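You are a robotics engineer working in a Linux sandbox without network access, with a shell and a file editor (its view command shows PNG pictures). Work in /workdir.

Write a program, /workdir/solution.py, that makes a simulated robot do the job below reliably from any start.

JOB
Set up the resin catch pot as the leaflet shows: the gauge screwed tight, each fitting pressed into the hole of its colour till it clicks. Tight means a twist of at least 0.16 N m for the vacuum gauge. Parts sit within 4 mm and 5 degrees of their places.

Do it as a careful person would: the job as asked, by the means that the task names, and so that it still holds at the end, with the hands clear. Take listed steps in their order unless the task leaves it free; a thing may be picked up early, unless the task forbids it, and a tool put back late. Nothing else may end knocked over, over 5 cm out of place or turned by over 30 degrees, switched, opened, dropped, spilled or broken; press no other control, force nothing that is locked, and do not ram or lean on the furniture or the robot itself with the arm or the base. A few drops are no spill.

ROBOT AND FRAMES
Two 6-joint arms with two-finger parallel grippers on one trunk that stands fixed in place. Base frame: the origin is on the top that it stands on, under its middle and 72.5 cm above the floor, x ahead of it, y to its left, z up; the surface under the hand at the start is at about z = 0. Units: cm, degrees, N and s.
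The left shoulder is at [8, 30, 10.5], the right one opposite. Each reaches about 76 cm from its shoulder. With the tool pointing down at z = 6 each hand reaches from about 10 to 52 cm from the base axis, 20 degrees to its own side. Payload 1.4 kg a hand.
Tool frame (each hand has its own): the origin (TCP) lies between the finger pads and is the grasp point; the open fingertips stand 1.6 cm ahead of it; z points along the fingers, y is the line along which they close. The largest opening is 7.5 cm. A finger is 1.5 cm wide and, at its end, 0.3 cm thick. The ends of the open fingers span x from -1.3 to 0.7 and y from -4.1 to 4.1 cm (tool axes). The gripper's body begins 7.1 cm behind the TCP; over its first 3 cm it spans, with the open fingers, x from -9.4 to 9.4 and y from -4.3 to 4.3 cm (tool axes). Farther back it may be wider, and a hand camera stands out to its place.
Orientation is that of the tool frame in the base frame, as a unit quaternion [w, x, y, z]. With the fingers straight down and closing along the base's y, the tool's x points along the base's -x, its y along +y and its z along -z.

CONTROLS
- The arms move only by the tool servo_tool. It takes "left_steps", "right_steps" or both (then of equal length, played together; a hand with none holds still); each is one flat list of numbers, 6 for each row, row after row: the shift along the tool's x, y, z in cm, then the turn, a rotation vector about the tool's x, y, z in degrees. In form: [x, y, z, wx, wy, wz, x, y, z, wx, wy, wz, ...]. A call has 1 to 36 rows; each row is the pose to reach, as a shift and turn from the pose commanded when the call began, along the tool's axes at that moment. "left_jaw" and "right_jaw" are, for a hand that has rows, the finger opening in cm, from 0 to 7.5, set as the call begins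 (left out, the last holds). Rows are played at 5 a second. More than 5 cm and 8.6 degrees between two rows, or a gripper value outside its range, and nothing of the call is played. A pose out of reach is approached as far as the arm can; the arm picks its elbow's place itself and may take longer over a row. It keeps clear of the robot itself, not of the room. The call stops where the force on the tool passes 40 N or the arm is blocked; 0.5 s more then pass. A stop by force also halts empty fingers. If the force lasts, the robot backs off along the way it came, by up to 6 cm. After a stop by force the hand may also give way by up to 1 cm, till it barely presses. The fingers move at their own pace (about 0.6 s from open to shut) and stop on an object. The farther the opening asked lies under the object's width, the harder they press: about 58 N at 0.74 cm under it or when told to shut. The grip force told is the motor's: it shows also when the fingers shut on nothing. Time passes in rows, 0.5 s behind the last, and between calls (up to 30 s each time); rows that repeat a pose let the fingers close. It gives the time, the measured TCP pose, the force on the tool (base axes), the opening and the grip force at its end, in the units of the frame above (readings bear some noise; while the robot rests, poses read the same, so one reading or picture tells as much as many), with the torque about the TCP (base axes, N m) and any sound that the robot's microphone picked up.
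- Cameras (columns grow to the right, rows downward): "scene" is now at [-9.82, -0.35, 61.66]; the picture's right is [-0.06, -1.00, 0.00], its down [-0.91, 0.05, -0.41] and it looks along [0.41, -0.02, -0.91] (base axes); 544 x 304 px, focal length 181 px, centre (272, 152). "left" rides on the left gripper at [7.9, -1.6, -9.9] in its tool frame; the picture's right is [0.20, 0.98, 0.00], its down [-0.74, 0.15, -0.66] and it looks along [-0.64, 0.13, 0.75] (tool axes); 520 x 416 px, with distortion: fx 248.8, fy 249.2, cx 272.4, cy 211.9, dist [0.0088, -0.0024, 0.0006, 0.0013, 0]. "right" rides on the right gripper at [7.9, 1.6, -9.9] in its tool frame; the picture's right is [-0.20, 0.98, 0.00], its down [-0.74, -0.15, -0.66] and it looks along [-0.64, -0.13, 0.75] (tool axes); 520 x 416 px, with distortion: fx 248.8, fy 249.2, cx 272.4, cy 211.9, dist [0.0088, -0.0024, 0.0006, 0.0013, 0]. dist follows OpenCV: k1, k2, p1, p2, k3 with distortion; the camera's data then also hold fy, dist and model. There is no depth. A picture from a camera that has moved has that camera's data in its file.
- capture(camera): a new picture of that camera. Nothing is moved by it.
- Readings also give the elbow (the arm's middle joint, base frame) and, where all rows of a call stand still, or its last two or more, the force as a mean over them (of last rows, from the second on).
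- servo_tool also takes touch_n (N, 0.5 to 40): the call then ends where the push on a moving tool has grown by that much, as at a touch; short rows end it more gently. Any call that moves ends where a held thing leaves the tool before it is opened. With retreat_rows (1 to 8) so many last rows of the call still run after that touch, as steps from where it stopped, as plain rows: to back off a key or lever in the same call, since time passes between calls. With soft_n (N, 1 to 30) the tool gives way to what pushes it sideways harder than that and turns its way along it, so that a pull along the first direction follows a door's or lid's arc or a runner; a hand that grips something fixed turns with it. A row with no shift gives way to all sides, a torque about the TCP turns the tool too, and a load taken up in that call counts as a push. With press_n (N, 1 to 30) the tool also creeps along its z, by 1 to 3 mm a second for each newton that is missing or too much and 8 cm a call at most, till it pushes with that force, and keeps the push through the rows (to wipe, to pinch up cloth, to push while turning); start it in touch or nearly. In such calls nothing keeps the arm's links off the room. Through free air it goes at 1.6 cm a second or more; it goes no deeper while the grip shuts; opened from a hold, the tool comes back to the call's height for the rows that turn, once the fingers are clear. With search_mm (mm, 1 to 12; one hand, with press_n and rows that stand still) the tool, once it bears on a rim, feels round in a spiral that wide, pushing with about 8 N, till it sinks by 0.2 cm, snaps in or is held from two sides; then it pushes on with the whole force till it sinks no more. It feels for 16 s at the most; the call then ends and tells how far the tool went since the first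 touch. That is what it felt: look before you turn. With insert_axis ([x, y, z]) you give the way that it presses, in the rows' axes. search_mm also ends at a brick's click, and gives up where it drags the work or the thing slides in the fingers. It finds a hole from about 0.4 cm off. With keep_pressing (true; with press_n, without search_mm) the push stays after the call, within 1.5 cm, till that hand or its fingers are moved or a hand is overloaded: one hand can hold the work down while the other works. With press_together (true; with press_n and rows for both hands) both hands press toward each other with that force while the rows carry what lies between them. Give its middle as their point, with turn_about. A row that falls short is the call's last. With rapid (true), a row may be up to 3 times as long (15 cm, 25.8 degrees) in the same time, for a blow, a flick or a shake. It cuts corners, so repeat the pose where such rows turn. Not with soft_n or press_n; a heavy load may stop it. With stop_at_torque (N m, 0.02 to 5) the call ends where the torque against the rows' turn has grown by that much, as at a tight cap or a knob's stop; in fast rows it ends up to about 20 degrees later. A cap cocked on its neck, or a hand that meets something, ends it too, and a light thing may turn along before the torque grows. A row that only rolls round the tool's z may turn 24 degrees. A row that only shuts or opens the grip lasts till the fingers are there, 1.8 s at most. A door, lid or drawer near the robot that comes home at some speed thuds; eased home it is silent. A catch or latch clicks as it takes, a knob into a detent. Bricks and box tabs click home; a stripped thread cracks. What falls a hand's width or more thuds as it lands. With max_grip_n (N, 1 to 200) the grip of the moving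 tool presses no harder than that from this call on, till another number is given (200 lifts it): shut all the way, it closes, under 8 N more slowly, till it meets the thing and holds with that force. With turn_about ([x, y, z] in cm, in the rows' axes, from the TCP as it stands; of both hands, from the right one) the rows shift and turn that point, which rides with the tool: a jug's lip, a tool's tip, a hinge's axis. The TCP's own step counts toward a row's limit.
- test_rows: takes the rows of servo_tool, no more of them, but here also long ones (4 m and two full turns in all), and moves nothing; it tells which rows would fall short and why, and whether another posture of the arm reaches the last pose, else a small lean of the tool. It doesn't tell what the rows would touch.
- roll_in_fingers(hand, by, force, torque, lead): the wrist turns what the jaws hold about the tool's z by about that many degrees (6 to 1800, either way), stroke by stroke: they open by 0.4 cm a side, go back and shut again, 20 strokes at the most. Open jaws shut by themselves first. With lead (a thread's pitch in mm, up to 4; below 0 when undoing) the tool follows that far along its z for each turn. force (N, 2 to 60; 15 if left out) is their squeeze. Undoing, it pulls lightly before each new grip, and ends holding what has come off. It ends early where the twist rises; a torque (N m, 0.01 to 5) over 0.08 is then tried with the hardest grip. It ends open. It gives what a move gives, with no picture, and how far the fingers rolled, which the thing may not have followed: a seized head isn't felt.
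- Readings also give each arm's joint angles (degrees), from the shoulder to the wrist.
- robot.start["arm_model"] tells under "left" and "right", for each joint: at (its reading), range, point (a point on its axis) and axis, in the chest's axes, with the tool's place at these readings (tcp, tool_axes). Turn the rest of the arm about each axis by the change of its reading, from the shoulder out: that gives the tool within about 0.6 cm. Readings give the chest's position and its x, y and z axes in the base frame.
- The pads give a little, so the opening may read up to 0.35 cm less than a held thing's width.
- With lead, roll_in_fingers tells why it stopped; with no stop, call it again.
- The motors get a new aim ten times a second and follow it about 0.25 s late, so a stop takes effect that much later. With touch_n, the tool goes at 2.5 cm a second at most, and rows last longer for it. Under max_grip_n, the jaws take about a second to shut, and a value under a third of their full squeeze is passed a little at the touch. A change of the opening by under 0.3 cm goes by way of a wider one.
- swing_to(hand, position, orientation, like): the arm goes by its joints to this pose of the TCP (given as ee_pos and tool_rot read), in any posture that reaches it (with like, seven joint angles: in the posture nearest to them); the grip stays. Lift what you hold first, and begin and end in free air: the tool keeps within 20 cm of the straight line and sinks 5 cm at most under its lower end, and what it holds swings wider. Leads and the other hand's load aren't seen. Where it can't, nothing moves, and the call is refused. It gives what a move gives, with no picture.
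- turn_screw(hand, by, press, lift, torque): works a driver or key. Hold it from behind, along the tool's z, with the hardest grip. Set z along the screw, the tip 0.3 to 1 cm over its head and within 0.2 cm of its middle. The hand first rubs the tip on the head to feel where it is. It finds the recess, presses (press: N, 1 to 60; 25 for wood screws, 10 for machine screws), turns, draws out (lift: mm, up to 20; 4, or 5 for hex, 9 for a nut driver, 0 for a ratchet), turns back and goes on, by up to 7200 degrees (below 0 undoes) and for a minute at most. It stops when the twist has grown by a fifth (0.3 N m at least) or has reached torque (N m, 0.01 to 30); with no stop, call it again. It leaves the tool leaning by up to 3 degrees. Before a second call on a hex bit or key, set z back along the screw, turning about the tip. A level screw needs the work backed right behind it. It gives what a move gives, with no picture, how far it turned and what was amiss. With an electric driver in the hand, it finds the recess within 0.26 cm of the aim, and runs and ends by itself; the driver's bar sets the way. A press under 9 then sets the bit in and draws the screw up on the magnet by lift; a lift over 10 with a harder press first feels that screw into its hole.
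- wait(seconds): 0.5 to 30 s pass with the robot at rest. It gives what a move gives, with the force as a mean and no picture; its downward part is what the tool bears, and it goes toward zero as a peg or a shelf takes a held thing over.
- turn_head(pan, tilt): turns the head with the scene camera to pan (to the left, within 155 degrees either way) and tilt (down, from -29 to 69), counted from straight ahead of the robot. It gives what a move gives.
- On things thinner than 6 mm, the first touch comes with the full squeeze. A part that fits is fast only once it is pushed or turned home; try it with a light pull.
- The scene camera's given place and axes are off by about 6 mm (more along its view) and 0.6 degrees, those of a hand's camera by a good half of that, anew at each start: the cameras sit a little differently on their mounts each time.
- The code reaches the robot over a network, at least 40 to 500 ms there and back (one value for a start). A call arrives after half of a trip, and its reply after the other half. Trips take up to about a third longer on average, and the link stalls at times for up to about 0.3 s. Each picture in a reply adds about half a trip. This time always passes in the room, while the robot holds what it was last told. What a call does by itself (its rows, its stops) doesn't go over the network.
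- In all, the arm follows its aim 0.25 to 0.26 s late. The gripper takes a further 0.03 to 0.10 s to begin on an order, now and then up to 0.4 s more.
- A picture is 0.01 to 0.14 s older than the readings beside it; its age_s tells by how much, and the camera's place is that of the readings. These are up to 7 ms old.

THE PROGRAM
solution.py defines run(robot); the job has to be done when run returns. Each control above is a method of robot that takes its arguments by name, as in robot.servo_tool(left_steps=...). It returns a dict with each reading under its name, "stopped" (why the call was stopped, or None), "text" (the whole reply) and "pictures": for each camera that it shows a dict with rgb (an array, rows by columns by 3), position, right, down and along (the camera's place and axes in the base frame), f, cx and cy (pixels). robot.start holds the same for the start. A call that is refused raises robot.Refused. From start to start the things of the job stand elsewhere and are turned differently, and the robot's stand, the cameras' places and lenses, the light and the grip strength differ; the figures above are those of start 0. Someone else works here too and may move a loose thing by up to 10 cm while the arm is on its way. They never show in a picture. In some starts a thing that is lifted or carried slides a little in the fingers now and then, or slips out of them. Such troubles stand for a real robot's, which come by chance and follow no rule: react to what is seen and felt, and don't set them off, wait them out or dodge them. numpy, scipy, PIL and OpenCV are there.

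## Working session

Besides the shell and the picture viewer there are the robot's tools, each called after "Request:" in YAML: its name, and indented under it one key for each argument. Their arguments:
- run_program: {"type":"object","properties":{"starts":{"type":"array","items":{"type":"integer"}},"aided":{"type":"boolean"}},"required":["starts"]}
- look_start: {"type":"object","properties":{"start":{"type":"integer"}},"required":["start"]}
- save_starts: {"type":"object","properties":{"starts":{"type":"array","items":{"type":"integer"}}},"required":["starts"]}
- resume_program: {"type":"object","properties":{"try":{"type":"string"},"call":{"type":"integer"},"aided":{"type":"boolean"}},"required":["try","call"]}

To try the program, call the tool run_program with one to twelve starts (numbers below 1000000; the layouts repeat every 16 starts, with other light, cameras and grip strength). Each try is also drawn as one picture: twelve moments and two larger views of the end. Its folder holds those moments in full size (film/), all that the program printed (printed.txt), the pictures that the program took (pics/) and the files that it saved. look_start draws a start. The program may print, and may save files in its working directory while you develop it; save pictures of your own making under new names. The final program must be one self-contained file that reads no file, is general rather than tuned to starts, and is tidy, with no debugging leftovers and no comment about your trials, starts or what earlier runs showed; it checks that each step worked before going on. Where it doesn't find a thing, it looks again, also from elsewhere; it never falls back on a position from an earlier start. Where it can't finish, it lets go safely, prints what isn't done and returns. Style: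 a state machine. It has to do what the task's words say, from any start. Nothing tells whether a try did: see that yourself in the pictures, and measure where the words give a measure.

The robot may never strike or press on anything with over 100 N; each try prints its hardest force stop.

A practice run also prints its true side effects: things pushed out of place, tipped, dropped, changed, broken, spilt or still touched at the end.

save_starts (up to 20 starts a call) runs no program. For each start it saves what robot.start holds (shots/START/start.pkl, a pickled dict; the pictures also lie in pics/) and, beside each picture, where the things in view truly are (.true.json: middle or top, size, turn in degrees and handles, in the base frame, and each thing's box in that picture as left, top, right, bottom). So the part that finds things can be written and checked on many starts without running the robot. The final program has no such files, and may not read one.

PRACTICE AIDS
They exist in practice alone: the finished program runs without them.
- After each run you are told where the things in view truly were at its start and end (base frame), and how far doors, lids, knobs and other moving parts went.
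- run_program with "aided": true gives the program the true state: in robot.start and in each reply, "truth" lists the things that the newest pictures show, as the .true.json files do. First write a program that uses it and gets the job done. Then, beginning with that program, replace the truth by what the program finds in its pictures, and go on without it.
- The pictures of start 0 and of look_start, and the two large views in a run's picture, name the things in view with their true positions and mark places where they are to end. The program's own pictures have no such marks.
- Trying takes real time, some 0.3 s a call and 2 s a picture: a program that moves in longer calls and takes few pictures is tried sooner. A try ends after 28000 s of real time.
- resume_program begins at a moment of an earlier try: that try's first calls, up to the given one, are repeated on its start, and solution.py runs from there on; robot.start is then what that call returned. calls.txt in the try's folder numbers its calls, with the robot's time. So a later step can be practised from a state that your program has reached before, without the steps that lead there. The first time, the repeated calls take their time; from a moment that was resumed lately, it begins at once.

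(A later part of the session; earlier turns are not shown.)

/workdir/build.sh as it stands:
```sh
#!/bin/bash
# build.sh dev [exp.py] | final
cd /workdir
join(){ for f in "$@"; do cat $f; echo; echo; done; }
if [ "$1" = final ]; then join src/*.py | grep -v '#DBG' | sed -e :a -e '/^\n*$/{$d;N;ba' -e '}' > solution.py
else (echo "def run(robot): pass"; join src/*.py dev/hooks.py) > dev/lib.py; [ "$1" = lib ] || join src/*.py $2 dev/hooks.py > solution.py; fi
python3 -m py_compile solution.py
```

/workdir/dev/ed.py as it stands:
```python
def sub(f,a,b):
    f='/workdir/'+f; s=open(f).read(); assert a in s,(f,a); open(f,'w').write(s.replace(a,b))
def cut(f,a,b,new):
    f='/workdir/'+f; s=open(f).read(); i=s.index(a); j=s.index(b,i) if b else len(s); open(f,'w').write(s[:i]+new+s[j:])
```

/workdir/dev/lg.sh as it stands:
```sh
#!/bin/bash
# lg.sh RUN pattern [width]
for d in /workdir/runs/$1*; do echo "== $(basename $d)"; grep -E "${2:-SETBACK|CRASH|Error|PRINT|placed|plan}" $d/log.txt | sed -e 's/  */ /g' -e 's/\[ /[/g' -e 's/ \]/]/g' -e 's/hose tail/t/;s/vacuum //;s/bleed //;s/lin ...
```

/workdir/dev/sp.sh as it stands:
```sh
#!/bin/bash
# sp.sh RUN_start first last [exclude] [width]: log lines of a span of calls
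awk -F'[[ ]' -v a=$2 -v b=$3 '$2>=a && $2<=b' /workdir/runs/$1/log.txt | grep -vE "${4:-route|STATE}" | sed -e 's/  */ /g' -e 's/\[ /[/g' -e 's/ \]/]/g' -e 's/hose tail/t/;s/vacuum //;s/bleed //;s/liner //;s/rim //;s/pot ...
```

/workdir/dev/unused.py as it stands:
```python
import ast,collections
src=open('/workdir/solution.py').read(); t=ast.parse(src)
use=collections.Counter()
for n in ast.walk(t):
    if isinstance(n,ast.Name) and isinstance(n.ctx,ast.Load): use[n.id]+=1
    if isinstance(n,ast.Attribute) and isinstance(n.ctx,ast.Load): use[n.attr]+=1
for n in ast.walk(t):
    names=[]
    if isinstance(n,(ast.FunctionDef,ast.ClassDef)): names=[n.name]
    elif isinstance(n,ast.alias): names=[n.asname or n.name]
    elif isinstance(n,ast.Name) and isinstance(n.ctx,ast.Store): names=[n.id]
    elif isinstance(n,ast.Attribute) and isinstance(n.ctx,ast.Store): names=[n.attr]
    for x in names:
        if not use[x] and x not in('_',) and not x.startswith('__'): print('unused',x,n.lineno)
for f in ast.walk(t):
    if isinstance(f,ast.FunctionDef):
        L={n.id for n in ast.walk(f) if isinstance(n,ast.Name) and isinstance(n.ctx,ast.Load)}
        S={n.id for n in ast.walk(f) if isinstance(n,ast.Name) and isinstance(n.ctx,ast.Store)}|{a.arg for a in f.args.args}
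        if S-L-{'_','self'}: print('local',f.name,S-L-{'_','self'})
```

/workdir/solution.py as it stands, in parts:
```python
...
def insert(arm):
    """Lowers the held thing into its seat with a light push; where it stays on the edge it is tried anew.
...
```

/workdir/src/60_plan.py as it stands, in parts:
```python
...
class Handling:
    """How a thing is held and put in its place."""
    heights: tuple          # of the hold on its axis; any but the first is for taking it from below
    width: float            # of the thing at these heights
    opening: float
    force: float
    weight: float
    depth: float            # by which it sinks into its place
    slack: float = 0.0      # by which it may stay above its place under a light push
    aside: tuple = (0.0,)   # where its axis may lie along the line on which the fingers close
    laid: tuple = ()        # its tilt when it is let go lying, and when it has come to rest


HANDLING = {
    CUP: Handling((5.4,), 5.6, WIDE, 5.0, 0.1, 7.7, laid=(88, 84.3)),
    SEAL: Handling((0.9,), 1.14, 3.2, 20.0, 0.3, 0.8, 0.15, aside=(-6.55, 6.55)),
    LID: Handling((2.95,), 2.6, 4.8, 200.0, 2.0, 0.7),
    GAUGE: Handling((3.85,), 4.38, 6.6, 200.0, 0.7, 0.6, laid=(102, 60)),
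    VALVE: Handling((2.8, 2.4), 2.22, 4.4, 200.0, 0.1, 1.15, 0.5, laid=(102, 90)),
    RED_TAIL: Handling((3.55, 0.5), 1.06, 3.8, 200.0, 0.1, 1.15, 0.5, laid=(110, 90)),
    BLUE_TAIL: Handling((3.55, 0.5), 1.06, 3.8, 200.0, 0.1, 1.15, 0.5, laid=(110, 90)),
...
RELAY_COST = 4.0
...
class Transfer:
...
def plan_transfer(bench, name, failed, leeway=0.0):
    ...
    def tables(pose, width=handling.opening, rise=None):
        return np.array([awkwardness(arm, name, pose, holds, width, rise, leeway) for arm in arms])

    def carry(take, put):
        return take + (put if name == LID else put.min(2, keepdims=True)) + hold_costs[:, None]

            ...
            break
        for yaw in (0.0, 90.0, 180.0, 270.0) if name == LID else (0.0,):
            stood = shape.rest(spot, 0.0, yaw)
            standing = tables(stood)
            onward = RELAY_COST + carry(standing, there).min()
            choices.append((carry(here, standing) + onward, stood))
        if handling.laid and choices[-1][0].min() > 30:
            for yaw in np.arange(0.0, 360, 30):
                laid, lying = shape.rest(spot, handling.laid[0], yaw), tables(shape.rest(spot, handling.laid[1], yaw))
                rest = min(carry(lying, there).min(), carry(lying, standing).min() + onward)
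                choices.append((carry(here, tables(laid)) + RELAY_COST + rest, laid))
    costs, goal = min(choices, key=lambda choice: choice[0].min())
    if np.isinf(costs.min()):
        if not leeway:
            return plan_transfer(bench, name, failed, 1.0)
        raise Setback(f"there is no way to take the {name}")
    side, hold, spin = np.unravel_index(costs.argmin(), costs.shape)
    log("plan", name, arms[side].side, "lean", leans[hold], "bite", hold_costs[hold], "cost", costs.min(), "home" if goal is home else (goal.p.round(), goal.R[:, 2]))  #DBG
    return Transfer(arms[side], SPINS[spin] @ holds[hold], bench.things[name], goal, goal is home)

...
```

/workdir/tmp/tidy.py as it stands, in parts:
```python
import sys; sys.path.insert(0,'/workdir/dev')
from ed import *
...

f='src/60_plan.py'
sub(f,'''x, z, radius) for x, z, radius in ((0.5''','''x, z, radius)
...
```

```bash
cd /workdir && dev/sp.sh 021_start16 392 469 'settle|route|sight|identify' | cut -c1-170 | grep -v STATE
```

```text
393 moved? {'atch pot': .99, 'ose tail': .0}
399 found red t .92 [51.17 -17.01 .99] | true-mine [.04 .05 .01] tilt 90/90
400 moved? {'atch pot': .97, 'ose tail': nan}
400 plan red t right lean 115.0 bite .8 cost 22.53 (array([21., -4., 1.]), array([-.5 , .87, .]))
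407 grip .9 58.0
409 in hand red t [.01 -.06 .05] [-.03 .09 -.12] [.96] .9 | true-mine [.05 .07 -.24] tilt 91/90
412 in hand red t [.02 .01 .] [-.02 .02 -.06] [.94] .9 | true-mine [.03 -.02 -.03] tilt 91/90
419 moved? {'atch pot': .96, 'ose tail': nan}
425 found red t .87 [21.12 -3.96 .99] | true-mine [-.01 . .01] tilt 90/90
426 moved? {'atch pot': .96, 'ose tail': .81}
426 plan red t left lean -45.0 bite .8 cost 11.86 (array([29., -2., .]), array([., ., 1.]))
434 grip .9 57.9
436 in hand red t [.05 .02 .05] [-.01 -.28 .02] [.67] .9 | true-mine [.02 -.32 -.02] tilt 92/91
439 in hand red t [. . .] [. . -.] [nan] .9 | true-mine [.07 -. -.19] tilt 1/0
448 moved? {'atch pot': nan, 'ose tail': nan}
448 plan red t left lean 22.5 bite .3 cost 4.09 home
455 grip .92 57.9
457 in hand red t [.07 .07 .04] [-.12 .04 .04] [.98] .92 | true-mine [.11 -.11 -.14] tilt 1/0
459 in hand red t [-.01 .03 .05] [-.12 .59 .05] [.93] .92 | true-mine [.03 -.16 -.08] tilt 1/1
461 in hand red t [. -.02 -.] [.04 -.32 -.02] [.9] .92 | true-mine [-.02 -.13 -.08] tilt 1/0
464 REPLY servo_tool None ['heard: snap']
464 down red t click | TRUE [.1 . .] tilt 1 yaw -27 sup -88
```

```bash
cd /workdir && cat > tmp/e.py <<'E'
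import sys; sys.path.insert(0,'/workdir/dev')
from ed import *
f='src/60_plan.py'
sub(f,'''    laid: tuple = ()        # its tilt when it is let go lying, and when it has come to rest
''','''    laid: tuple = ()        # tilts at which it can be let go to lie down, the gentlest first
    lying: float = 90.0     # its tilt when it lies
''')
sub(f,'laid=(110, 90)','laid=(90, 110)'); sub(f,'laid=(88, 84.3)','laid=(88,), lying=84.3'); sub(f,'laid=(102, 60)','laid=(102,), lying=60.0'); sub(f,'laid=(102, 90)','laid=(102,)')
cut(f,'''                laid, lying = shape.rest''','''    costs, goal = min(''','''                lying = tables(shape.rest(spot, handling.lying, yaw))
                rest = min(carry(lying, there).min(), carry(lying, standing).min() + onward)
                for rank, tilt in enumerate(handling.laid, 1):
                    laid = shape.rest(spot, tilt, yaw)
                    choices.append((carry(here, tables(laid)) + rank * RELAY_COST + rest, laid))
''')
E
python3 tmp/e.py; ./build.sh final; export OMP_NUM_THREADS=1 OPENBLAS_NUM_THREADS=1; (python3 dev/replay.py 021_start16 021_start25 & python3 dev/replay.py 021_start29; wait)
```

```text
021_start16 same 469 469 0 51s
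021_start25 same 369 369 0 59s
021_start29 same 491 491 0 116s
```

Request:
run_program:
  starts: [112,113,114,115,116,117,118,119]

```text
start 112: the program ran to its end; ended at 779 s after 434 calls; force stops 0; side effects: none; picture: runs/022_start112/film.png
truly, at the start (base frame, cm): catch pot middle [25.8, 16.4, 4.3], turned -88.0 degrees; liner cup middle [40.8, 11.1, 3.3], turned -144.0 degrees; rim seal middle [19.7, -2.7, 0.7], turned 24.0 degrees; pot lid middle [40.5, -2.1, 1.7], turned -88.0 degrees; vacuum gauge middle [34.7, -28.4, 2.4], turned -71.0 degrees; hose tail middle [47.7, -17.2, 2.3], turned -96.0 degrees; hose tail middle [13.3, -20.9, 2.3], turned -79.0 degrees; bleed valve middle [55.1, -21.6, 1.8], turned 9.0 degrees; fittings block middle [31.8, -17.5, 0.9], turned -90.0 degrees; balsa core block middle [31.8, -44.5, 1.0], turned -93.0 degrees; leaflet middle [59.5, 13.0, 13.3], turned -90.0 degrees; foam core block middle [20.8, -54.0, 1.0], turned -95.0 degrees; plywood hard point middle [9.8, -44.5, 1.0], turned -94.0 degrees; cover nut middle [22.8, 60.0, 1.2], turned -90.0 degrees; light cover middle [36.8, 66.0, 1.0], turned -90.0 degrees; plywood hard point middle [9.8, -54.0, 1.0], turned -86.0 degrees
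truly, at the end (base frame, cm): catch pot middle [25.8, 16.4, 4.3], turned -88.0 degrees; liner cup middle [26.0, 16.3, 4.2], turned -127.0 degrees; rim seal middle [25.8, 16.3, 8.3], turned 70.0 degrees; pot lid middle [25.9, 16.4, 10.0], turned -89.0 degrees; vacuum gauge middle [25.9, 16.4, 13.0], turned 5.0 degrees; hose tail middle [24.9, 21.1, 11.2], turned -76.0 degrees; hose tail middle [25.1, 11.6, 11.2], turned 33.0 degrees; bleed valve middle [30.7, 16.4, 10.7], turned 174.0 degrees; foam core block middle [20.8, -54.0, 1.0], turned -95.0 degrees; foam core block middle [20.8, -44.5, 1.0], turned -85.0 degrees; balsa core block middle [31.8, -54.0, 1.0], turned -87.0 degrees; balsa core block middle [31.8, -44.5, 1.0], turned -93.0 degrees; plywood hard point middle [9.8, -54.0, 1.0], turned -86.0 degrees; plywood hard point middle [9.8, -44.5, 1.0], turned -94.0 degrees; light cover middle [36.8, 66.0, 1.0], turned -90.0 degrees; fittings block middle [31.8, -17.5, 0.9], turned -90.0 degrees

start 113: the program ran to its end; ended at 846 s after 476 calls; force stops 0; side effects: none; picture: runs/022_start113/film.png
truly, at the start (base frame, cm): catch pot middle [39.8, 15.9, 4.3], turned -175.0 degrees; liner cup middle [15.7, 12.5, 3.3], turned -42.0 degrees; rim seal middle [16.1, -7.1, 0.7], turned 133.0 degrees; pot lid middle [45.4, -1.5, 1.7], turned -90.0 degrees; vacuum gauge middle [51.2, -30.9, 2.4], turned -155.0 degrees; hose tail middle [50.4, -14.6, 2.3], turned 155.0 degrees; hose tail middle [55.7, -22.4, 2.3], turned -44.0 degrees; bleed valve middle [17.5, -24.5, 1.8], turned -166.0 degrees; fittings block middle [36.8, -22.5, 0.9], turned -90.0 degrees; balsa core block middle [36.8, -49.5, 1.0], turned -93.0 degrees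; foam core block middle [25.8, -49.5, 1.0], turned -85.0 degrees; cover nut middle [27.8, 55.0, 1.2], turned -90.0 degrees; leaflet middle [64.5, 8.0, 13.3], turned -90.0 degrees; balsa core block middle [36.8, -59.0, 1.0], turned -87.0 degrees; light cover middle [41.8, 61.0, 1.0], turned -90.0 degrees; plywood hard point middle [14.8, -49.5, 1.0], turned -94.0 degrees
truly, at the end (base frame, cm): catch pot middle [39.8, 15.8, 4.3], turned -175.0 degrees; liner cup middle [39.7, 15.8, 4.2], turned -52.0 degrees; rim seal middle [39.8, 15.9, 8.3], turned -179.0 degrees; pot lid middle [39.8, 15.8, 10.0], turned -175.0 degrees; vacuum gauge middle [39.8, 15.8, 13.0], turned 8.0 degrees; hose tail middle [44.5, 17.0, 11.2], turned -173.0 degrees; hose tail middle [35.1, 16.3, 11.2], turned 64.0 degrees; bleed valve middle [40.3, 11.0, 10.7], turned -101.0 degrees; foam core block middle [25.8, -49.5, 1.0], turned -85.0 degrees; cover nut middle [27.8, 55.0, 1.2], turned -90.0 degrees; plywood hard point middle [14.8, -49.5, 1.0], turned -94.0 degrees; foam core block middle [25.8, -59.0, 1.0], turned -95.0 degrees; balsa core block middle [36.8, -49.5, 1.0], turned -93.0 degrees; plywood hard point middle [14.8, -59.0, 1.0], turned -86.0 degrees; balsa core block middle [36.8, -59.0, 1.0], turned -87.0 degrees; light cover middle [41.8, 61.0, 1.0], turned -90.0 degrees

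start 114: the program ran to its end; ended at 837 s after 400 calls; force stops 0; side effects: none; picture: runs/022_start114/film.png
truly, at the start (base frame, cm): catch pot middle [18.5, 12.8, 4.3], turned -28.0 degrees; liner cup middle [35.6, 20.0, 3.3], turned 106.0 degrees; rim seal middle [17.5, -10.5, 0.7], turned 155.0 degrees; pot lid middle [46.3, -18.0, 1.7], turned -90.0 degrees; vacuum gauge middle [24.0, -26.2, 2.4], turned 74.0 degrees; hose tail middle [30.6, -41.5, 1.0], turned 178.0 degrees; hose tail middle [51.6, -34.0, 2.3], turned -172.0 degrees; bleed valve middle [46.1, -3.8, 1.8], turned -178.0 degrees; fittings block middle [35.9, -33.8, 0.9], turned -91.0 degrees; cover nut middle [27.8, 45.0, 1.2], turned -90.0 degrees; light cover middle [41.8, 51.0, 1.0], turned -90.0 degrees; cover nut middle [27.8, 57.0, 1.2], turned -90.0 degrees; balsa core block middle [36.8, -59.5, 1.0], turned -93.0 degrees; foam core block middle [25.8, -59.5, 1.0], turned -85.0 degrees; leaflet middle [64.5, -2.0, 13.3], turned -90.0 degrees; plywood hard point middle [14.8, -59.5, 1.0], turned -94.0 degrees
truly, at the end (base frame, cm): catch pot middle [18.5, 12.8, 4.3], turned -28.0 degrees; liner cup middle [18.5, 12.9, 4.2], turned 97.0 degrees; rim seal middle [18.5, 12.8, 8.3], turned 140.0 degrees; pot lid middle [18.4, 12.9, 10.0], turned -29.0 degrees; vacuum gauge middle [18.4, 12.9, 13.0], turned 118.0 degrees; hose tail middle [13.9, 14.5, 11.2], turned 90.0 degrees; hose tail middle [22.1, 9.9, 11.2], turned -22.0 degrees; bleed valve middle [20.8, 17.1, 10.7], turned 122.0 degrees; cover nut middle [27.8, 45.0, 1.2], turned -90.0 degrees; cover nut middle [29.8, 51.0, 1.2], turned -90.0 degrees; cover nut middle [27.8, 57.0, 1.2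], turned -90.0 degrees; foam core block middle [25.8, -59.5, 1.0], turned -85.0 degrees; plywood hard point middle [14.8, -59.5, 1.0], turned -94.0 degrees; balsa core block middle [36.8, -59.5, 1.0], turned -93.0 degrees; fittings block middle [35.9, -33.8, 0.9], turned -91.0 degrees; foam core block middle [25.8, -69.0, 1.0], turned -95.0 degrees

start 115: the program ran to its end; ended at 721 s after 373 calls; force stops 0; side effects: none; picture: runs/022_start115/film.png
truly, at the start (base frame, cm): catch pot middle [37.6, 19.4, 4.3], turned -1.0 degrees; liner cup middle [13.0, 15.6, 3.3], turned 43.0 degrees; rim seal middle [29.2, -5.2, 0.7], turned -93.0 degrees; pot lid middle [46.3, -3.0, 1.7], turned -90.0 degrees; vacuum gauge middle [62.2, -20.3, 2.4], turned 71.0 degrees; hose tail middle [49.7, 12.6, 2.3], turned -38.0 degrees; hose tail middle [9.9, 5.0, 2.3], turned -3.0 degrees; bleed valve middle [36.9, -31.5, 1.8], turned -3.0 degrees; fittings block middle [36.8, -17.5, 0.9], turned -90.0 degrees; balsa core block middle [36.8, -44.5, 1.0], turned -93.0 degrees; foam core block middle [25.8, -44.5, 1.0], turned -85.0 degrees; balsa core block middle [36.8, -54.0, 1.0], turned -87.0 degrees; leaflet middle [65.3, 11.7, 13.3], turned -90.0 degrees; foam core block middle [25.8, -54.0, 1.0], turned -95.0 degrees; plywood hard point middle [14.8, -44.5, 1.0], turned -94.0 degrees; cover nut middle [27.8, 60.0, 1.2], turned -90.0 degrees
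truly, at the end (base frame, cm): catch pot middle [37.6, 19.3, 4.3], turned -1.0 degrees; liner cup middle [37.5, 19.3, 4.2], turned 41.0 degrees; rim seal middle [37.6, 19.3, 8.3], turned -52.0 degrees; pot lid middle [37.7, 19.3, 10.0], turned -3.0 degrees; vacuum gauge middle [37.7, 19.3, 13.0], turned 157.0 degrees; hose tail middle [32.9, 18.7, 11.2], turned -41.0 degrees; hose tail middle [42.4, 18.2, 11.2], turned 38.0 degrees; bleed valve middle [38.0, 24.1, 10.7], turned 23.0 degrees; foam core block middle [25.8, -44.5, 1.0], turned -85.0 degrees; foam core block middle [25.8, -54.0, 1.0], turned -95.0 degrees; plywood hard point middle [14.8, -44.5, 1.0], turned -94.0 degrees; plywood hard point middle [14.8, -54.0, 1.0], turned -86.0 degrees; balsa core block middle [36.8, -44.5, 1.0], turned -93.0 degrees; balsa core block middle [36.8, -54.0, 1.0], turned -87.0 degrees; light cover middle [41.8, 66.0, 1.0], turned -90.0 degrees; fittings block middle [36.8, -17.5, 0.9], turned -90.0 degrees

start 116: the program ran to its end; ended at 648 s after 273 calls; force stops 0; side effects: none; picture: runs/022_start116/film.png
truly, at the start (base frame, cm): catch pot middle [37.3, 15.1, 4.3], turned -173.0 degrees; liner cup middle [22.2, 6.0, 3.3], turned -111.0 degrees; rim seal middle [24.1, -8.4, 0.7], turned -15.0 degrees; pot lid middle [44.5, -7.6, 1.7], turned -86.0 degrees; vacuum gauge middle [49.1, -23.4, 2.4], turned -72.0 degrees; hose tail middle [30.4, -33.1, 2.3], turned 75.0 degrees; hose tail middle [14.1, -23.0, 2.3], turned 5.0 degrees; bleed valve middle [18.4, -28.6, 1.8], turned 41.0 degrees; fittings block middle [36.3, -22.9, 0.9], turned -92.0 degrees; balsa core block middle [36.8, -49.5, 1.0], turned -93.0 degrees;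 foam core block middle [25.8, -49.5, 1.0], turned -85.0 degrees; leaflet middle [64.4, 11.5, 13.3], turned -91.0 degrees; balsa core block middle [36.8, -59.0, 1.0], turned -87.0 degrees; light cover middle [41.8, 61.0, 1.0], turned -90.0 degrees; plywood hard point middle [14.8, -49.5, 1.0], turned -94.0 degrees; foam core block middle [25.8, -59.0, 1.0], turned -95.0 degrees
truly, at the end (base frame, cm): catch pot middle [37.3, 15.1, 4.3], turned -173.0 degrees; liner cup middle [37.1, 15.1, 4.2], turned -103.0 degrees; rim seal middle [37.3, 15.2, 8.3], turned 39.0 degrees; pot lid middle [37.4, 15.1, 10.0], turned -173.0 degrees; vacuum gauge middle [53.8, -27.4, 1.7], turned -178.0 degrees; hose tail middle [30.4, -33.1, 2.3], turned 75.0 degrees; hose tail middle [14.1, -23.0, 2.3], turned 5.0 degrees; bleed valve middle [18.4, -28.6, 1.8], turned 41.0 degrees; foam core block middle [25.8, -49.5, 1.0], turned -85.0 degrees; cover nut middle [27.8, 55.0, 1.2], turned -90.0 degrees; foam core block middle [25.8, -59.0, 1.0], turned -95.0 degrees; balsa core block middle [36.8, -49.5, 1.0], turned -93.0 degrees; cover nut middle [29.8, 61.0, 1.2], turned -90.0 degrees; plywood hard point middle [14.8, -59.0, 1.0], turned -86.0 degrees; balsa core block middle [36.8, -59.0, 1.0], turned -87.0 degrees; light cover middle [41.8, 61.0, 1.0], turned -90.0 degrees
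The vacuum gauge cannot be found.
Not done: the vacuum gauge.
Not done: the bleed valve.
Not done: the blue hose tail.
Not done: the red hose tail.

start 117: the program ran to its end; ended at 737 s after 406 calls; force stops 0; side effects: none; picture: runs/022_start117/film.png
truly, at the start (base frame, cm): catch pot middle [41.8, 7.5, 4.3], turned 87.0 degrees; liner cup middle [27.2, 3.6, 3.3], turned -79.0 degrees; rim seal middle [20.6, -10.0, 0.7], turned 88.0 degrees; pot lid middle [44.4, -12.2, 1.7], turned -95.0 degrees; vacuum gauge middle [58.1, -29.3, 2.4], turned 155.0 degrees; hose tail middle [50.8, -26.3, 2.3], turned 59.0 degrees; hose tail middle [25.9, 12.1, 2.3], turned -116.0 degrees; bleed valve middle [29.9, -34.2, 1.8], turned -113.0 degrees; fittings block middle [36.8, -27.5, 0.9], turned -90.0 degrees; balsa core block middle [36.8, -54.5, 1.0], turned -93.0 degrees; light cover middle [41.8, 56.0, 1.0], turned -90.0 degrees; foam core block middle [25.8, -54.5, 1.0], turned -85.0 degrees; leaflet middle [64.6, 7.1, 13.3], turned -90.0 degrees; cover nut middle [27.8, 62.0, 1.2], turned -90.0 degrees; balsa core block middle [36.8, -64.0, 1.0], turned -87.0 degrees; plywood hard point middle [14.8, -54.5, 1.0], turned -94.0 degrees
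truly, at the end (base frame, cm): catch pot middle [41.8, 7.5, 4.3], turned 87.0 degrees; liner cup middle [41.8, 7.4, 4.2], turned -54.0 degrees; rim seal middle [41.8, 7.6, 8.3], turned 129.0 degrees; pot lid middle [41.7, 7.7, 10.0], turned 86.0 degrees; vacuum gauge middle [41.7, 7.7, 13.0], turned -179.0 degrees; hose tail middle [42.2, 2.9, 11.2], turned 129.0 degrees; hose tail middle [42.8, 12.3, 11.2], turned -105.0 degrees; bleed valve middle [36.9, 8.0, 10.7], turned -148.0 degrees; foam core block middle [25.8, -54.5, 1.0], turned -85.0 degrees; cover nut middle [27.8, 50.0, 1.2], turned -90.0 degrees; cover nut middle [29.8, 56.0, 1.2], turned -90.0 degrees; balsa core block middle [36.8, -54.5, 1.0], turned -93.0 degrees; foam core block middle [25.8, -64.0, 1.0], turned -95.0 degrees; plywood hard point middle [14.8, -64.0, 1.0], turned -86.0 degrees; balsa core block middle [36.8, -64.0, 1.0], turned -87.0 degrees; light cover middle [41.8, 56.0, 1.0], turned -90.0 degrees

start 118: the program ran to its end; ended at 967 s after 499 calls; force stops 0; side effects: none; picture: runs/022_start118/film.png
truly, at the start (base frame, cm): catch pot middle [32.8, 17.0, 4.3], turned -90.0 degrees; liner cup middle [28.0, 31.6, 3.3], turned -40.0 degrees; rim seal middle [15.7, 1.7, 0.7], turned -95.0 degrees; pot lid middle [41.2, -0.1, 1.7], turned -91.0 degrees; vacuum gauge middle [48.4, -23.2, 2.4], turned -65.0 degrees; hose tail middle [22.7, -10.4, 2.3], turned -35.0 degrees; hose tail middle [28.4, -8.3, 2.3], turned 33.0 degrees; bleed valve middle [47.0, -14.8, 1.8], turned -97.0 degrees; fittings block middle [31.8, -17.5, 0.9], turned -90.0 degrees; balsa core block middle [31.8, -44.5, 1.0], turned -93.0 degrees; leaflet middle [59.6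, 14.5, 13.3], turned -90.0 degrees; foam core block middle [20.8, -54.0, 1.0], turned -95.0 degrees; plywood hard point middle [9.8, -44.5, 1.0], turned -94.0 degrees; cover nut middle [22.8, 60.0, 1.2], turned -90.0 degrees; light cover middle [36.8, 66.0, 1.0], turned -90.0 degrees; plywood hard point middle [9.8, -54.0, 1.0], turned -86.0 degrees
truly, at the end (base frame, cm): catch pot middle [32.8, 17.0, 4.3], turned -90.0 degrees; liner cup middle [32.8, 16.9, 4.2], turned -108.0 degrees; rim seal middle [32.8, 16.9, 8.3], turned -52.0 degrees; pot lid middle [32.7, 16.9, 10.0], turned -90.0 degrees; vacuum gauge middle [32.7, 16.9, 13.0], turned 26.0 degrees; hose tail middle [31.9, 21.7, 11.2], turned -53.0 degrees; hose tail middle [31.9, 12.2, 11.2], turned 32.0 degrees; bleed valve middle [37.6, 16.9, 10.7], turned -102.0 degrees; foam core block middle [20.8, -54.0, 1.0], turned -95.0 degrees; foam core block middle [20.8, -44.5, 1.0], turned -85.0 degrees; balsa core block middle [31.8, -54.0, 1.0], turned -87.0 degrees; balsa core block middle [31.8, -44.5, 1.0], turned -93.0 degrees; plywood hard point middle [9.8, -54.0, 1.0], turned -86.0 degrees; plywood hard point middle [9.8, -44.5, 1.0], turned -94.0 degrees; light cover middle [36.8, 66.0, 1.0], turned -90.0 degrees; fittings block middle [31.8, -17.5, 0.9], turned -90.0 degrees

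start 119: the program ran to its end; ended at 450 s after 179 calls; force stops 0; side effects: none; picture: runs/022_start119/film.png
truly, at the start (base frame, cm): catch pot middle [37.5, 15.8, 4.3], turned -110.0 degrees; liner cup middle [33.1, 34.0, 3.3], turned 36.0 degrees; rim seal middle [20.5, -3.7, 0.7], turned -82.0 degrees; pot lid middle [41.3, -3.0, 1.7], turned -90.0 degrees; vacuum gauge middle [25.9, -28.1, 2.4], turned 79.0 degrees; hose tail middle [18.4, 9.4, 2.3], turned -50.0 degrees; hose tail middle [46.7, -16.6, 2.3], turned -52.0 degrees; bleed valve middle [7.9, -12.2, 1.8], turned -91.0 degrees; fittings block middle [31.8, -17.5, 0.9], turned -90.0 degrees; balsa core block middle [31.8, -44.5, 1.0], turned -93.0 degrees; leaflet middle [59.5, 13.0, 13.3], turned -90.0 degrees; foam core block middle [20.8, -54.0, 1.0], turned -95.0 degrees; plywood hard point middle [9.8, -44.5, 1.0], turned -94.0 degrees; cover nut middle [22.8, 60.0, 1.2], turned -90.0 degrees; light cover middle [36.8, 66.0, 1.0], turned -90.0 degrees; plywood hard point middle [9.8, -54.0, 1.0], turned -86.0 degrees
truly, at the end (base frame, cm): catch pot middle [38.2, 21.7, 4.3], turned -111.0 degrees; liner cup middle [38.2, 21.6, 4.2], turned 69.0 degrees; rim seal middle [38.2, 21.8, 8.3], turned -34.0 degrees; pot lid middle [38.3, 21.8, 10.0], turned -101.0 degrees; vacuum gauge middle [25.2, -29.7, 1.7], turned 105.0 degrees; hose tail middle [18.4, 9.4, 2.3], turned -50.0 degrees; hose tail middle [46.7, -16.6, 2.3], turned -52.0 degrees; bleed valve middle [7.9, -12.2, 1.8], turned -91.0 degrees; foam core block middle [20.8, -54.0, 1.0], turned -95.0 degrees; foam core block middle [20.8, -44.5, 1.0], turned -85.0 degrees; balsa core block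 middle [31.8, -54.0, 1.0], turned -87.0 degrees; balsa core block middle [31.8, -44.5, 1.0], turned -93.0 degrees; plywood hard point middle [9.8, -54.0, 1.0], turned -86.0 degrees; plywood hard point middle [9.8, -44.5, 1.0], turned -94.0 degrees; light cover middle [36.8, 66.0, 1.0], turned -90.0 degrees; fittings block middle [31.8, -17.5, 0.9], turned -90.0 degrees
Not done: the vacuum gauge.
Not done: the bleed valve.
Not done: the blue hose tail.
Not done: the red hose tail.
```

View /workdir/runs/022_start116/film.png

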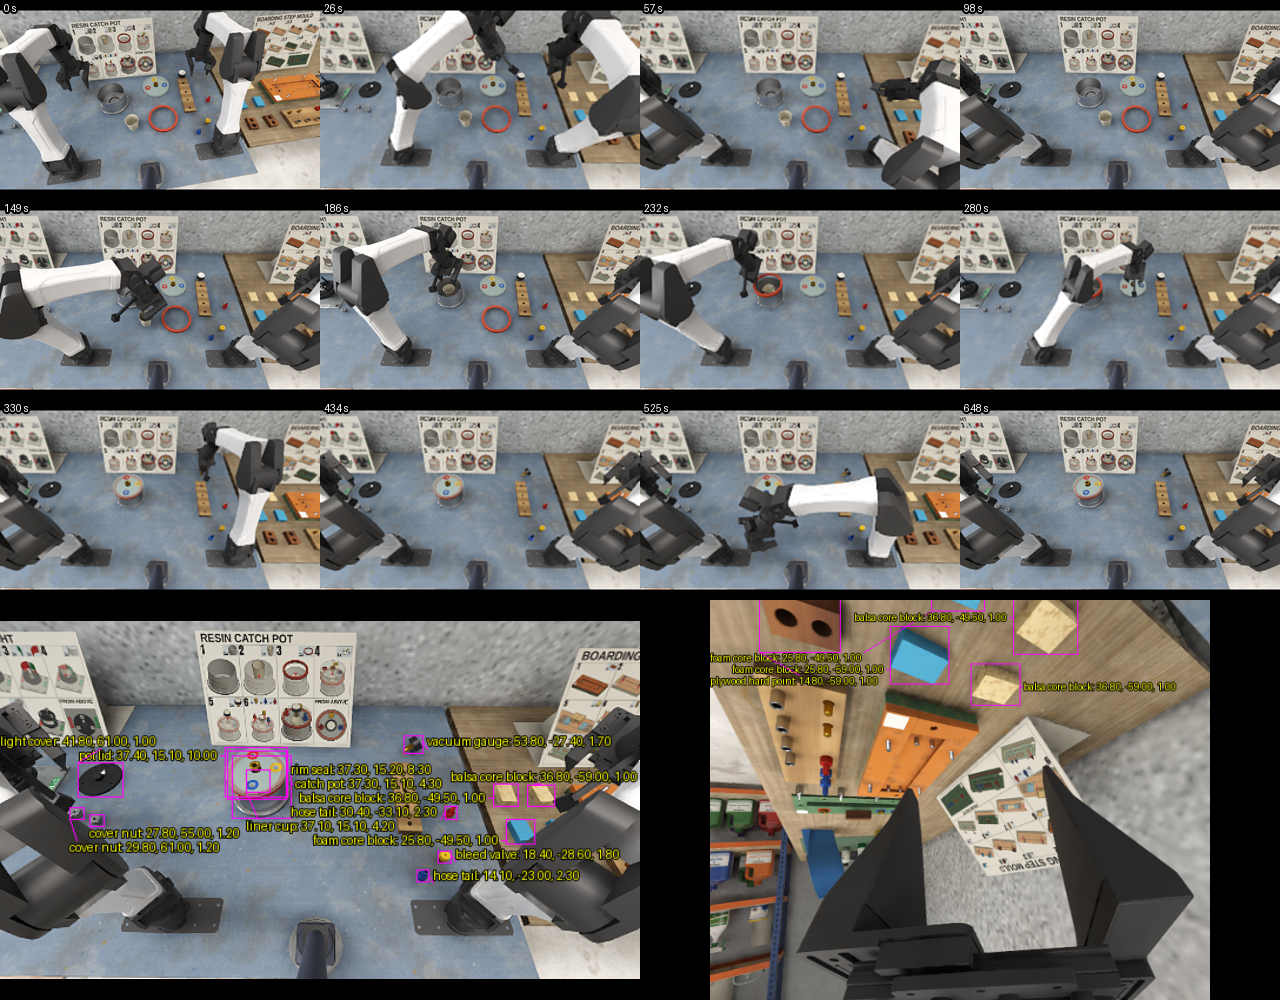

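```bash
cd /workdir; ls runs/022_start116 runs/022_start116/pics | head -20; ls runs/022_start116/pics | wc -l; sed -n '120,140p' runs/022_start116/calls.txt | cut -c1-250; cat runs/022_start116/pics/$(ls runs/022_start116/pics | grep json | tail -1)
```

```text
runs/022_start116:
calls.txt
film
film.png
pics
printed.txt
solution.py

runs/022_start116/pics:
000_left.json
000_left.png
000_right.json
000_right.png
000_scene.json
000_scene.png
009_left.json
009_left.png
011_left.json
011_left.png
014_left.json
208
120 238.2 s capture
121 239.9 s servo_tool
122 242.0 s servo_tool
123 243.5 s servo_tool
124 245.1 s servo_tool
125 247.4 s servo_tool
126 249.1 s servo_tool
127 249.3 s capture
128 251.0 s servo_tool
129 252.9 s servo_tool
130 254.4 s servo_tool
131 255.9 s servo_tool
132 258.2 s servo_tool
133 260.0 s servo_tool
134 260.2 s capture
135 261.9 s servo_tool
136 263.4 s servo_tool
137 265.5 s servo_tool
138 265.7 s capture
139 266.1 s capture
140 270.1 s servo_tool
{"position": [27.38, 40.9, 18.43], "right": [0.1597, 0.9839, -0.0809], "down": [0.4212, 0.0062, 0.907], "along": [0.8928, -0.179, -0.4134], "f": 248.8, "cx": 272.4, "cy": 211.9, "fy": 249.2, "dist": [0.0088, -0.0024, 0.0006, 0.0013, 0], "model": "radial", "age_s": 0.026}
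```

```bash
cd /workdir; ./build.sh dev; sed -n '140,175p' runs/022_start116/calls.txt | tr '\n' ';'; echo; sed -n '125,179p' runs/022_start119/calls.txt | tr '\n' ';'
```

```text
140 270.1 s servo_tool;141 270.3 s capture;142 272.0 s servo_tool;143 273.5 s servo_tool;144 273.7 s capture;145 275.5 s servo_tool;146 277.1 s servo_tool;147 278.6 s servo_tool;148 280.1 s servo_tool;149 281.8 s servo_tool;150 283.6 s servo_tool;151 283.8 s capture;152 288.4 s servo_tool;153 288.6 s capture;154 293.3 s servo_tool;155 293.5 s capture;156 295.5 s servo_tool;157 297.0 s servo_tool;158 298.6 s servo_tool;159 300.1 s servo_tool;160 301.7 s servo_tool;161 304.0 s servo_tool;162 305.9 s servo_tool;163 306.2 s capture;164 307.9 s servo_tool;165 309.5 s servo_tool;166 311.4 s servo_tool;167 311.6 s capture;168 312.0 s capture;169 318.7 s servo_tool;170 322.4 s servo_tool;171 322.7 s capture;172 324.3 s servo_tool;173 326.3 s servo_tool;174 326.5 s capture;175 328.2 s servo_tool;
125 220.6 s servo_tool;126 220.7 s capture;127 220.9 s capture;128 226.3 s servo_tool;129 226.3 s capture;130 227.8 s servo_tool;131 229.6 s servo_tool;132 229.7 s capture;133 231.2 s servo_tool;134 232.7 s servo_tool;135 234.1 s servo_tool;136 235.4 s servo_tool;137 236.8 s servo_tool;138 238.9 s servo_tool;139 240.1 s servo_tool;140 241.9 s servo_tool;141 242.7 s swing_to;142 243.5 s swing_to;143 243.6 s capture;144 250.3 s servo_tool;145 250.4 s capture;146 256.6 s servo_tool;147 256.7 s capture;148 258.7 s servo_tool;149 258.8 s capture;150 269.9 s servo_tool;151 276.1 s servo_tool;152 276.1 s capture;153 278.0 s servo_tool;154 278.1 s capture;155 288.8 s servo_tool;156 288.9 s capture;157 293.8 s servo_tool;158 293.9 s capture;159 300.9 s servo_tool;160 304.4 s servo_tool;161 304.4 s capture;162 309.9 s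 servo_tool;163 310.0 s capture;164 314.2 s capture;165 332.9 s servo_tool;166 334.7 s servo_tool;167 334.8 s capture;168 353.1 s servo_tool;169 353.2 s capture;170 371.4 s servo_tool;171 371.6 s capture;172 390.1 s servo_tool;173 390.2 s capture;174 409.1 s servo_tool;175 409.2 s capture;176 427.3 s servo_tool;177 427.4 s capture;178 444.6 s servo_tool;179 450.2 s servo_tool;
```

Request:
run_program:
  starts: [116,119]
  aided: true

```text
start 116: the program ran to its end; ended at 779 s after 424 calls; force stops 0; side effects: none; picture: runs/023_start116/film.png
truly, at the start (base frame, cm): catch pot middle [37.3, 15.1, 4.3], turned -173.0 degrees; liner cup middle [22.2, 6.0, 3.3], turned -111.0 degrees; rim seal middle [24.1, -8.4, 0.7], turned -15.0 degrees; pot lid middle [44.5, -7.6, 1.7], turned -86.0 degrees; vacuum gauge middle [49.1, -23.4, 2.4], turned -72.0 degrees; hose tail middle [30.4, -33.1, 2.3], turned 75.0 degrees; hose tail middle [14.1, -23.0, 2.3], turned 5.0 degrees; bleed valve middle [18.4, -28.6, 1.8], turned 41.0 degrees; fittings block middle [36.3, -22.9, 0.9], turned -92.0 degrees; balsa core block middle [36.8, -49.5, 1.0], turned -93.0 degrees; foam core block middle [25.8, -49.5, 1.0], turned -85.0 degrees; leaflet middle [64.4, 11.5, 13.3], turned -91.0 degrees; balsa core block middle [36.8, -59.0, 1.0], turned -87.0 degrees; light cover middle [41.8, 61.0, 1.0], turned -90.0 degrees; plywood hard point middle [14.8, -49.5, 1.0], turned -94.0 degrees; foam core block middle [25.8, -59.0, 1.0], turned -95.0 degrees
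truly, at the end (base frame, cm): catch pot middle [37.3, 15.1, 4.3], turned -173.0 degrees; liner cup middle [37.3, 15.0, 4.2], turned -75.0 degrees; rim seal middle [37.3, 15.2, 8.3], turned 19.0 degrees; pot lid middle [37.4, 15.1, 10.0], turned -174.0 degrees; vacuum gauge middle [37.4, 15.1, 13.0], turned 37.0 degrees; hose tail middle [42.0, 16.4, 11.2], turned -160.0 degrees; hose tail middle [32.6, 15.4, 11.2], turned 131.0 degrees; bleed valve middle [37.9, 10.3, 10.7], turned 108.0 degrees; foam core block middle [25.8, -49.5, 1.0], turned -85.0 degrees; cover nut middle [27.8, 55.0, 1.2], turned -90.0 degrees; foam core block middle [25.8, -59.0, 1.0], turned -95.0 degrees; cover nut middle [29.8, 61.0, 1.2], turned -90.0 degrees; balsa core block middle [36.8, -49.5, 1.0], turned -93.0 degrees; plywood hard point middle [14.8, -59.0, 1.0], turned -86.0 degrees; balsa core block middle [36.8, -59.0, 1.0], turned -87.0 degrees; light cover middle [41.8, 61.0, 1.0], turned -90.0 degrees

start 119: the program ran to its end; ended at 626 s after 367 calls; force stops 0; side effects: none; picture: runs/023_start119/film.png
truly, at the start (base frame, cm): catch pot middle [37.5, 15.8, 4.3], turned -110.0 degrees; liner cup middle [33.1, 34.0, 3.3], turned 36.0 degrees; rim seal middle [20.5, -3.7, 0.7], turned -82.0 degrees; pot lid middle [41.3, -3.0, 1.7], turned -90.0 degrees; vacuum gauge middle [25.9, -28.1, 2.4], turned 79.0 degrees; hose tail middle [18.4, 9.4, 2.3], turned -50.0 degrees; hose tail middle [46.7, -16.6, 2.3], turned -52.0 degrees; bleed valve middle [7.9, -12.2, 1.8], turned -91.0 degrees; fittings block middle [31.8, -17.5, 0.9], turned -90.0 degrees; balsa core block middle [31.8, -44.5, 1.0], turned -93.0 degrees; leaflet middle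 [59.5, 13.0, 13.3], turned -90.0 degrees; foam core block middle [20.8, -54.0, 1.0], turned -95.0 degrees; plywood hard point middle [9.8, -44.5, 1.0], turned -94.0 degrees; cover nut middle [22.8, 60.0, 1.2], turned -90.0 degrees; light cover middle [36.8, 66.0, 1.0], turned -90.0 degrees; plywood hard point middle [9.8, -54.0, 1.0], turned -86.0 degrees
truly, at the end (base frame, cm): catch pot middle [37.5, 15.8, 4.3], turned -110.0 degrees; liner cup middle [37.4, 15.9, 4.2], turned -1.0 degrees; rim seal middle [37.5, 15.8, 8.3], turned -45.0 degrees; pot lid middle [37.3, 15.8, 10.0], turned -112.0 degrees; vacuum gauge middle [37.3, 15.8, 13.0], turned 146.0 degrees; hose tail middle [38.4, 20.5, 11.2], turned -42.0 degrees; hose tail middle [34.8, 11.8, 11.2], turned -16.0 degrees; bleed valve middle [41.8, 14.0, 10.7], turned 52.0 degrees; foam core block middle [20.8, -54.0, 1.0], turned -95.0 degrees; foam core block middle [20.8, -44.5, 1.0], turned -85.0 degrees; balsa core block middle [31.8, -54.0, 1.0], turned -87.0 degrees; balsa core block middle [31.8, -44.5, 1.0], turned -93.0 degrees; light cover middle [36.8, 66.0, 1.0], turned -90.0 degrees; fittings block middle [31.8, -17.5, 0.9], turned -90.0 degrees; leaflet middle [51.7, -79.0, 13.3], turned -90.0 degrees
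```

```bash
cd /workdir && cat dev/mont.py | head -30; ls runs/022_start116/pics/*.png | xargs -n1 basename | tr '\n' ' ' | sed 's/.png//g'; echo; sed -n '175,200p' runs/022_start116/calls.txt | tr '\n' ';'; echo; ls runs/022_start119/pics/*.png | xargs -n1 basename | tr '\n' ' '| sed 's/.png//g'; dev/lg.sh 023 'SETBACK|CRASH|PRINT|skew|heard: [^s]|plan gauge'
```

```text
import sys,cv2,numpy as np
# mont.py out cols scale rot files...
def mont(ims,cols,scale=1,labels=None):
    H=max(i.shape[0] for i in ims); W=max(i.shape[1] for i in ims)
    o=[]
    for k,i in enumerate(ims):
        c=np.zeros((H,W,3),np.uint8); c[:i.shape[0],:i.shape[1]]=i
        if scale!=1: c=cv2.resize(c,None,fx=scale,fy=scale,interpolation=cv2.INTER_CUBIC if scale>1 else cv2.INTER_AREA)
        if labels: cv2.putText(c,str(labels[k]),(3,13),0,0.45,(0,0,0),3); cv2.putText(c,str(labels[k]),(3,13),0,0.45,(0,255,255),1)
        o.append(c)
    while len(o)%cols: o.append(o[0]*0)
    return np.vstack([np.hstack(o[k:k+cols]) for k in range(0,len(o),cols)])
if __name__=='__main__':
    out,cols,scale,rot=sys.argv[1],int(sys.argv[2]),float(sys.argv[3]),int(sys.argv[4])
    fs=sys.argv[5:]; ims=[cv2.imread(f) for f in fs]
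    if rot: ims=[i[::-1,::-1] for i in ims]
    cv2.imwrite(out,mont(ims,cols,scale,[f.split('/')[-1][:-4] for f in fs]))
000_left 000_right 000_scene 009_left 011_left 014_left 016_left 019_left 021_left 024_left 026_left 029_left 031_left 034_left 038_right 040_right 043_right 045_right 048_right 050_right 053_right 055_right 058_right 060_right 063_right 065_scene 066_scene 068_left 072_left 079_scene 081_left 084_left 089_left 092_left 094_left 100_left 104_left 105_scene 107_left 110_left 116_left 118_left 121_left 126_left 134_left 142_left 150_left 158_left 162_left 163_scene 165_left 168_left 176_left 178_left 180_left 189_left 194_left 195_scene 198_right 201_right 209_scene 211_scene 213_right 215_right 217_right 219_right 222_right 224_right 226_right 229_right 231_right 233_right 237_left 239_left 243_right 245_right 247_right 249_right 253_left 255_left 257_left 259_left 260_scene 262_scene 264_right 266_right 268_right 270_right 273_right 275_right 277_right 279_right 281_right 284_right 287_left 289_left 293_right 295_right 297_right 299_right 303_left 305_left 307_left 309_left 
175 328.2 s servo_tool;176 330.5 s servo_tool;177 331.4 s swing_to;178 332.7 s servo_tool;179 334.7 s servo_tool;180 335.6 s swing_to;181 335.8 s capture;182 339.9 s servo_tool;183 340.1 s capture;184 343.7 s servo_tool;185 343.9 s capture;186 347.3 s servo_tool;187 347.5 s capture;188 353.4 s servo_tool;189 353.6 s capture;190 357.4 s servo_tool;191 357.7 s capture;192 368.3 s servo_tool;193 368.6 s capture;194 370.8 s servo_tool;195 371.0 s capture;196 382.1 s servo_tool;197 382.4 s capture;198 387.9 s servo_tool;199 388.1 s capture;200 397.4 s servo_tool;
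000_left 000_right 000_scene 008_left 011_left 013_left 016_left 018_left 021_left 023_left 026_left 028_left 031_left 033_left 037_right 040_right 042_right 045_right 047_right 050_right 052_right 055_right 057_right 060_right 062_right 065_scene 066_scene 068_left 072_left 078_left 080_left 083_left 089_left 093_left 094_scene 096_left 099_left 105_left 108_left 110_left 114_left 119_left 120_scene 122_left 125_left 133_left 135_left 138_left 144_left 149_left 150_scene 152_left 155_left 167_scene 169_scene 171_left 173_left 177_right 179_right 182_right 184_right 188_left 190_left 191_scene 195_scene 198_scene 200_scene 202_scene 204_scene 206_scene == 023_start116
[282 555s] skew 1.04 0.33 1087.0 | TRUE [0.1 -0. -0.01] tilt 0 yaw -1 sup -173
== 023_start119
[282 494s] skew 0.93 0.31 1089.5 | TRUE [-0.1 0. -0.01] tilt 0 yaw -2 sup -110
```

```bash
cd /workdir && P=runs/022_start116/pics; Q=runs/022_start119/pics; python3 dev/mont.py tmp/a.png 4 0.75 1 $P/198_right.png $P/201_right.png $P/213_right.png $P/215_right.png $Q/152_left.png $Q/155_left.png $Q/177_right.png $Q/182_right.png
```

```text
(no output)
```

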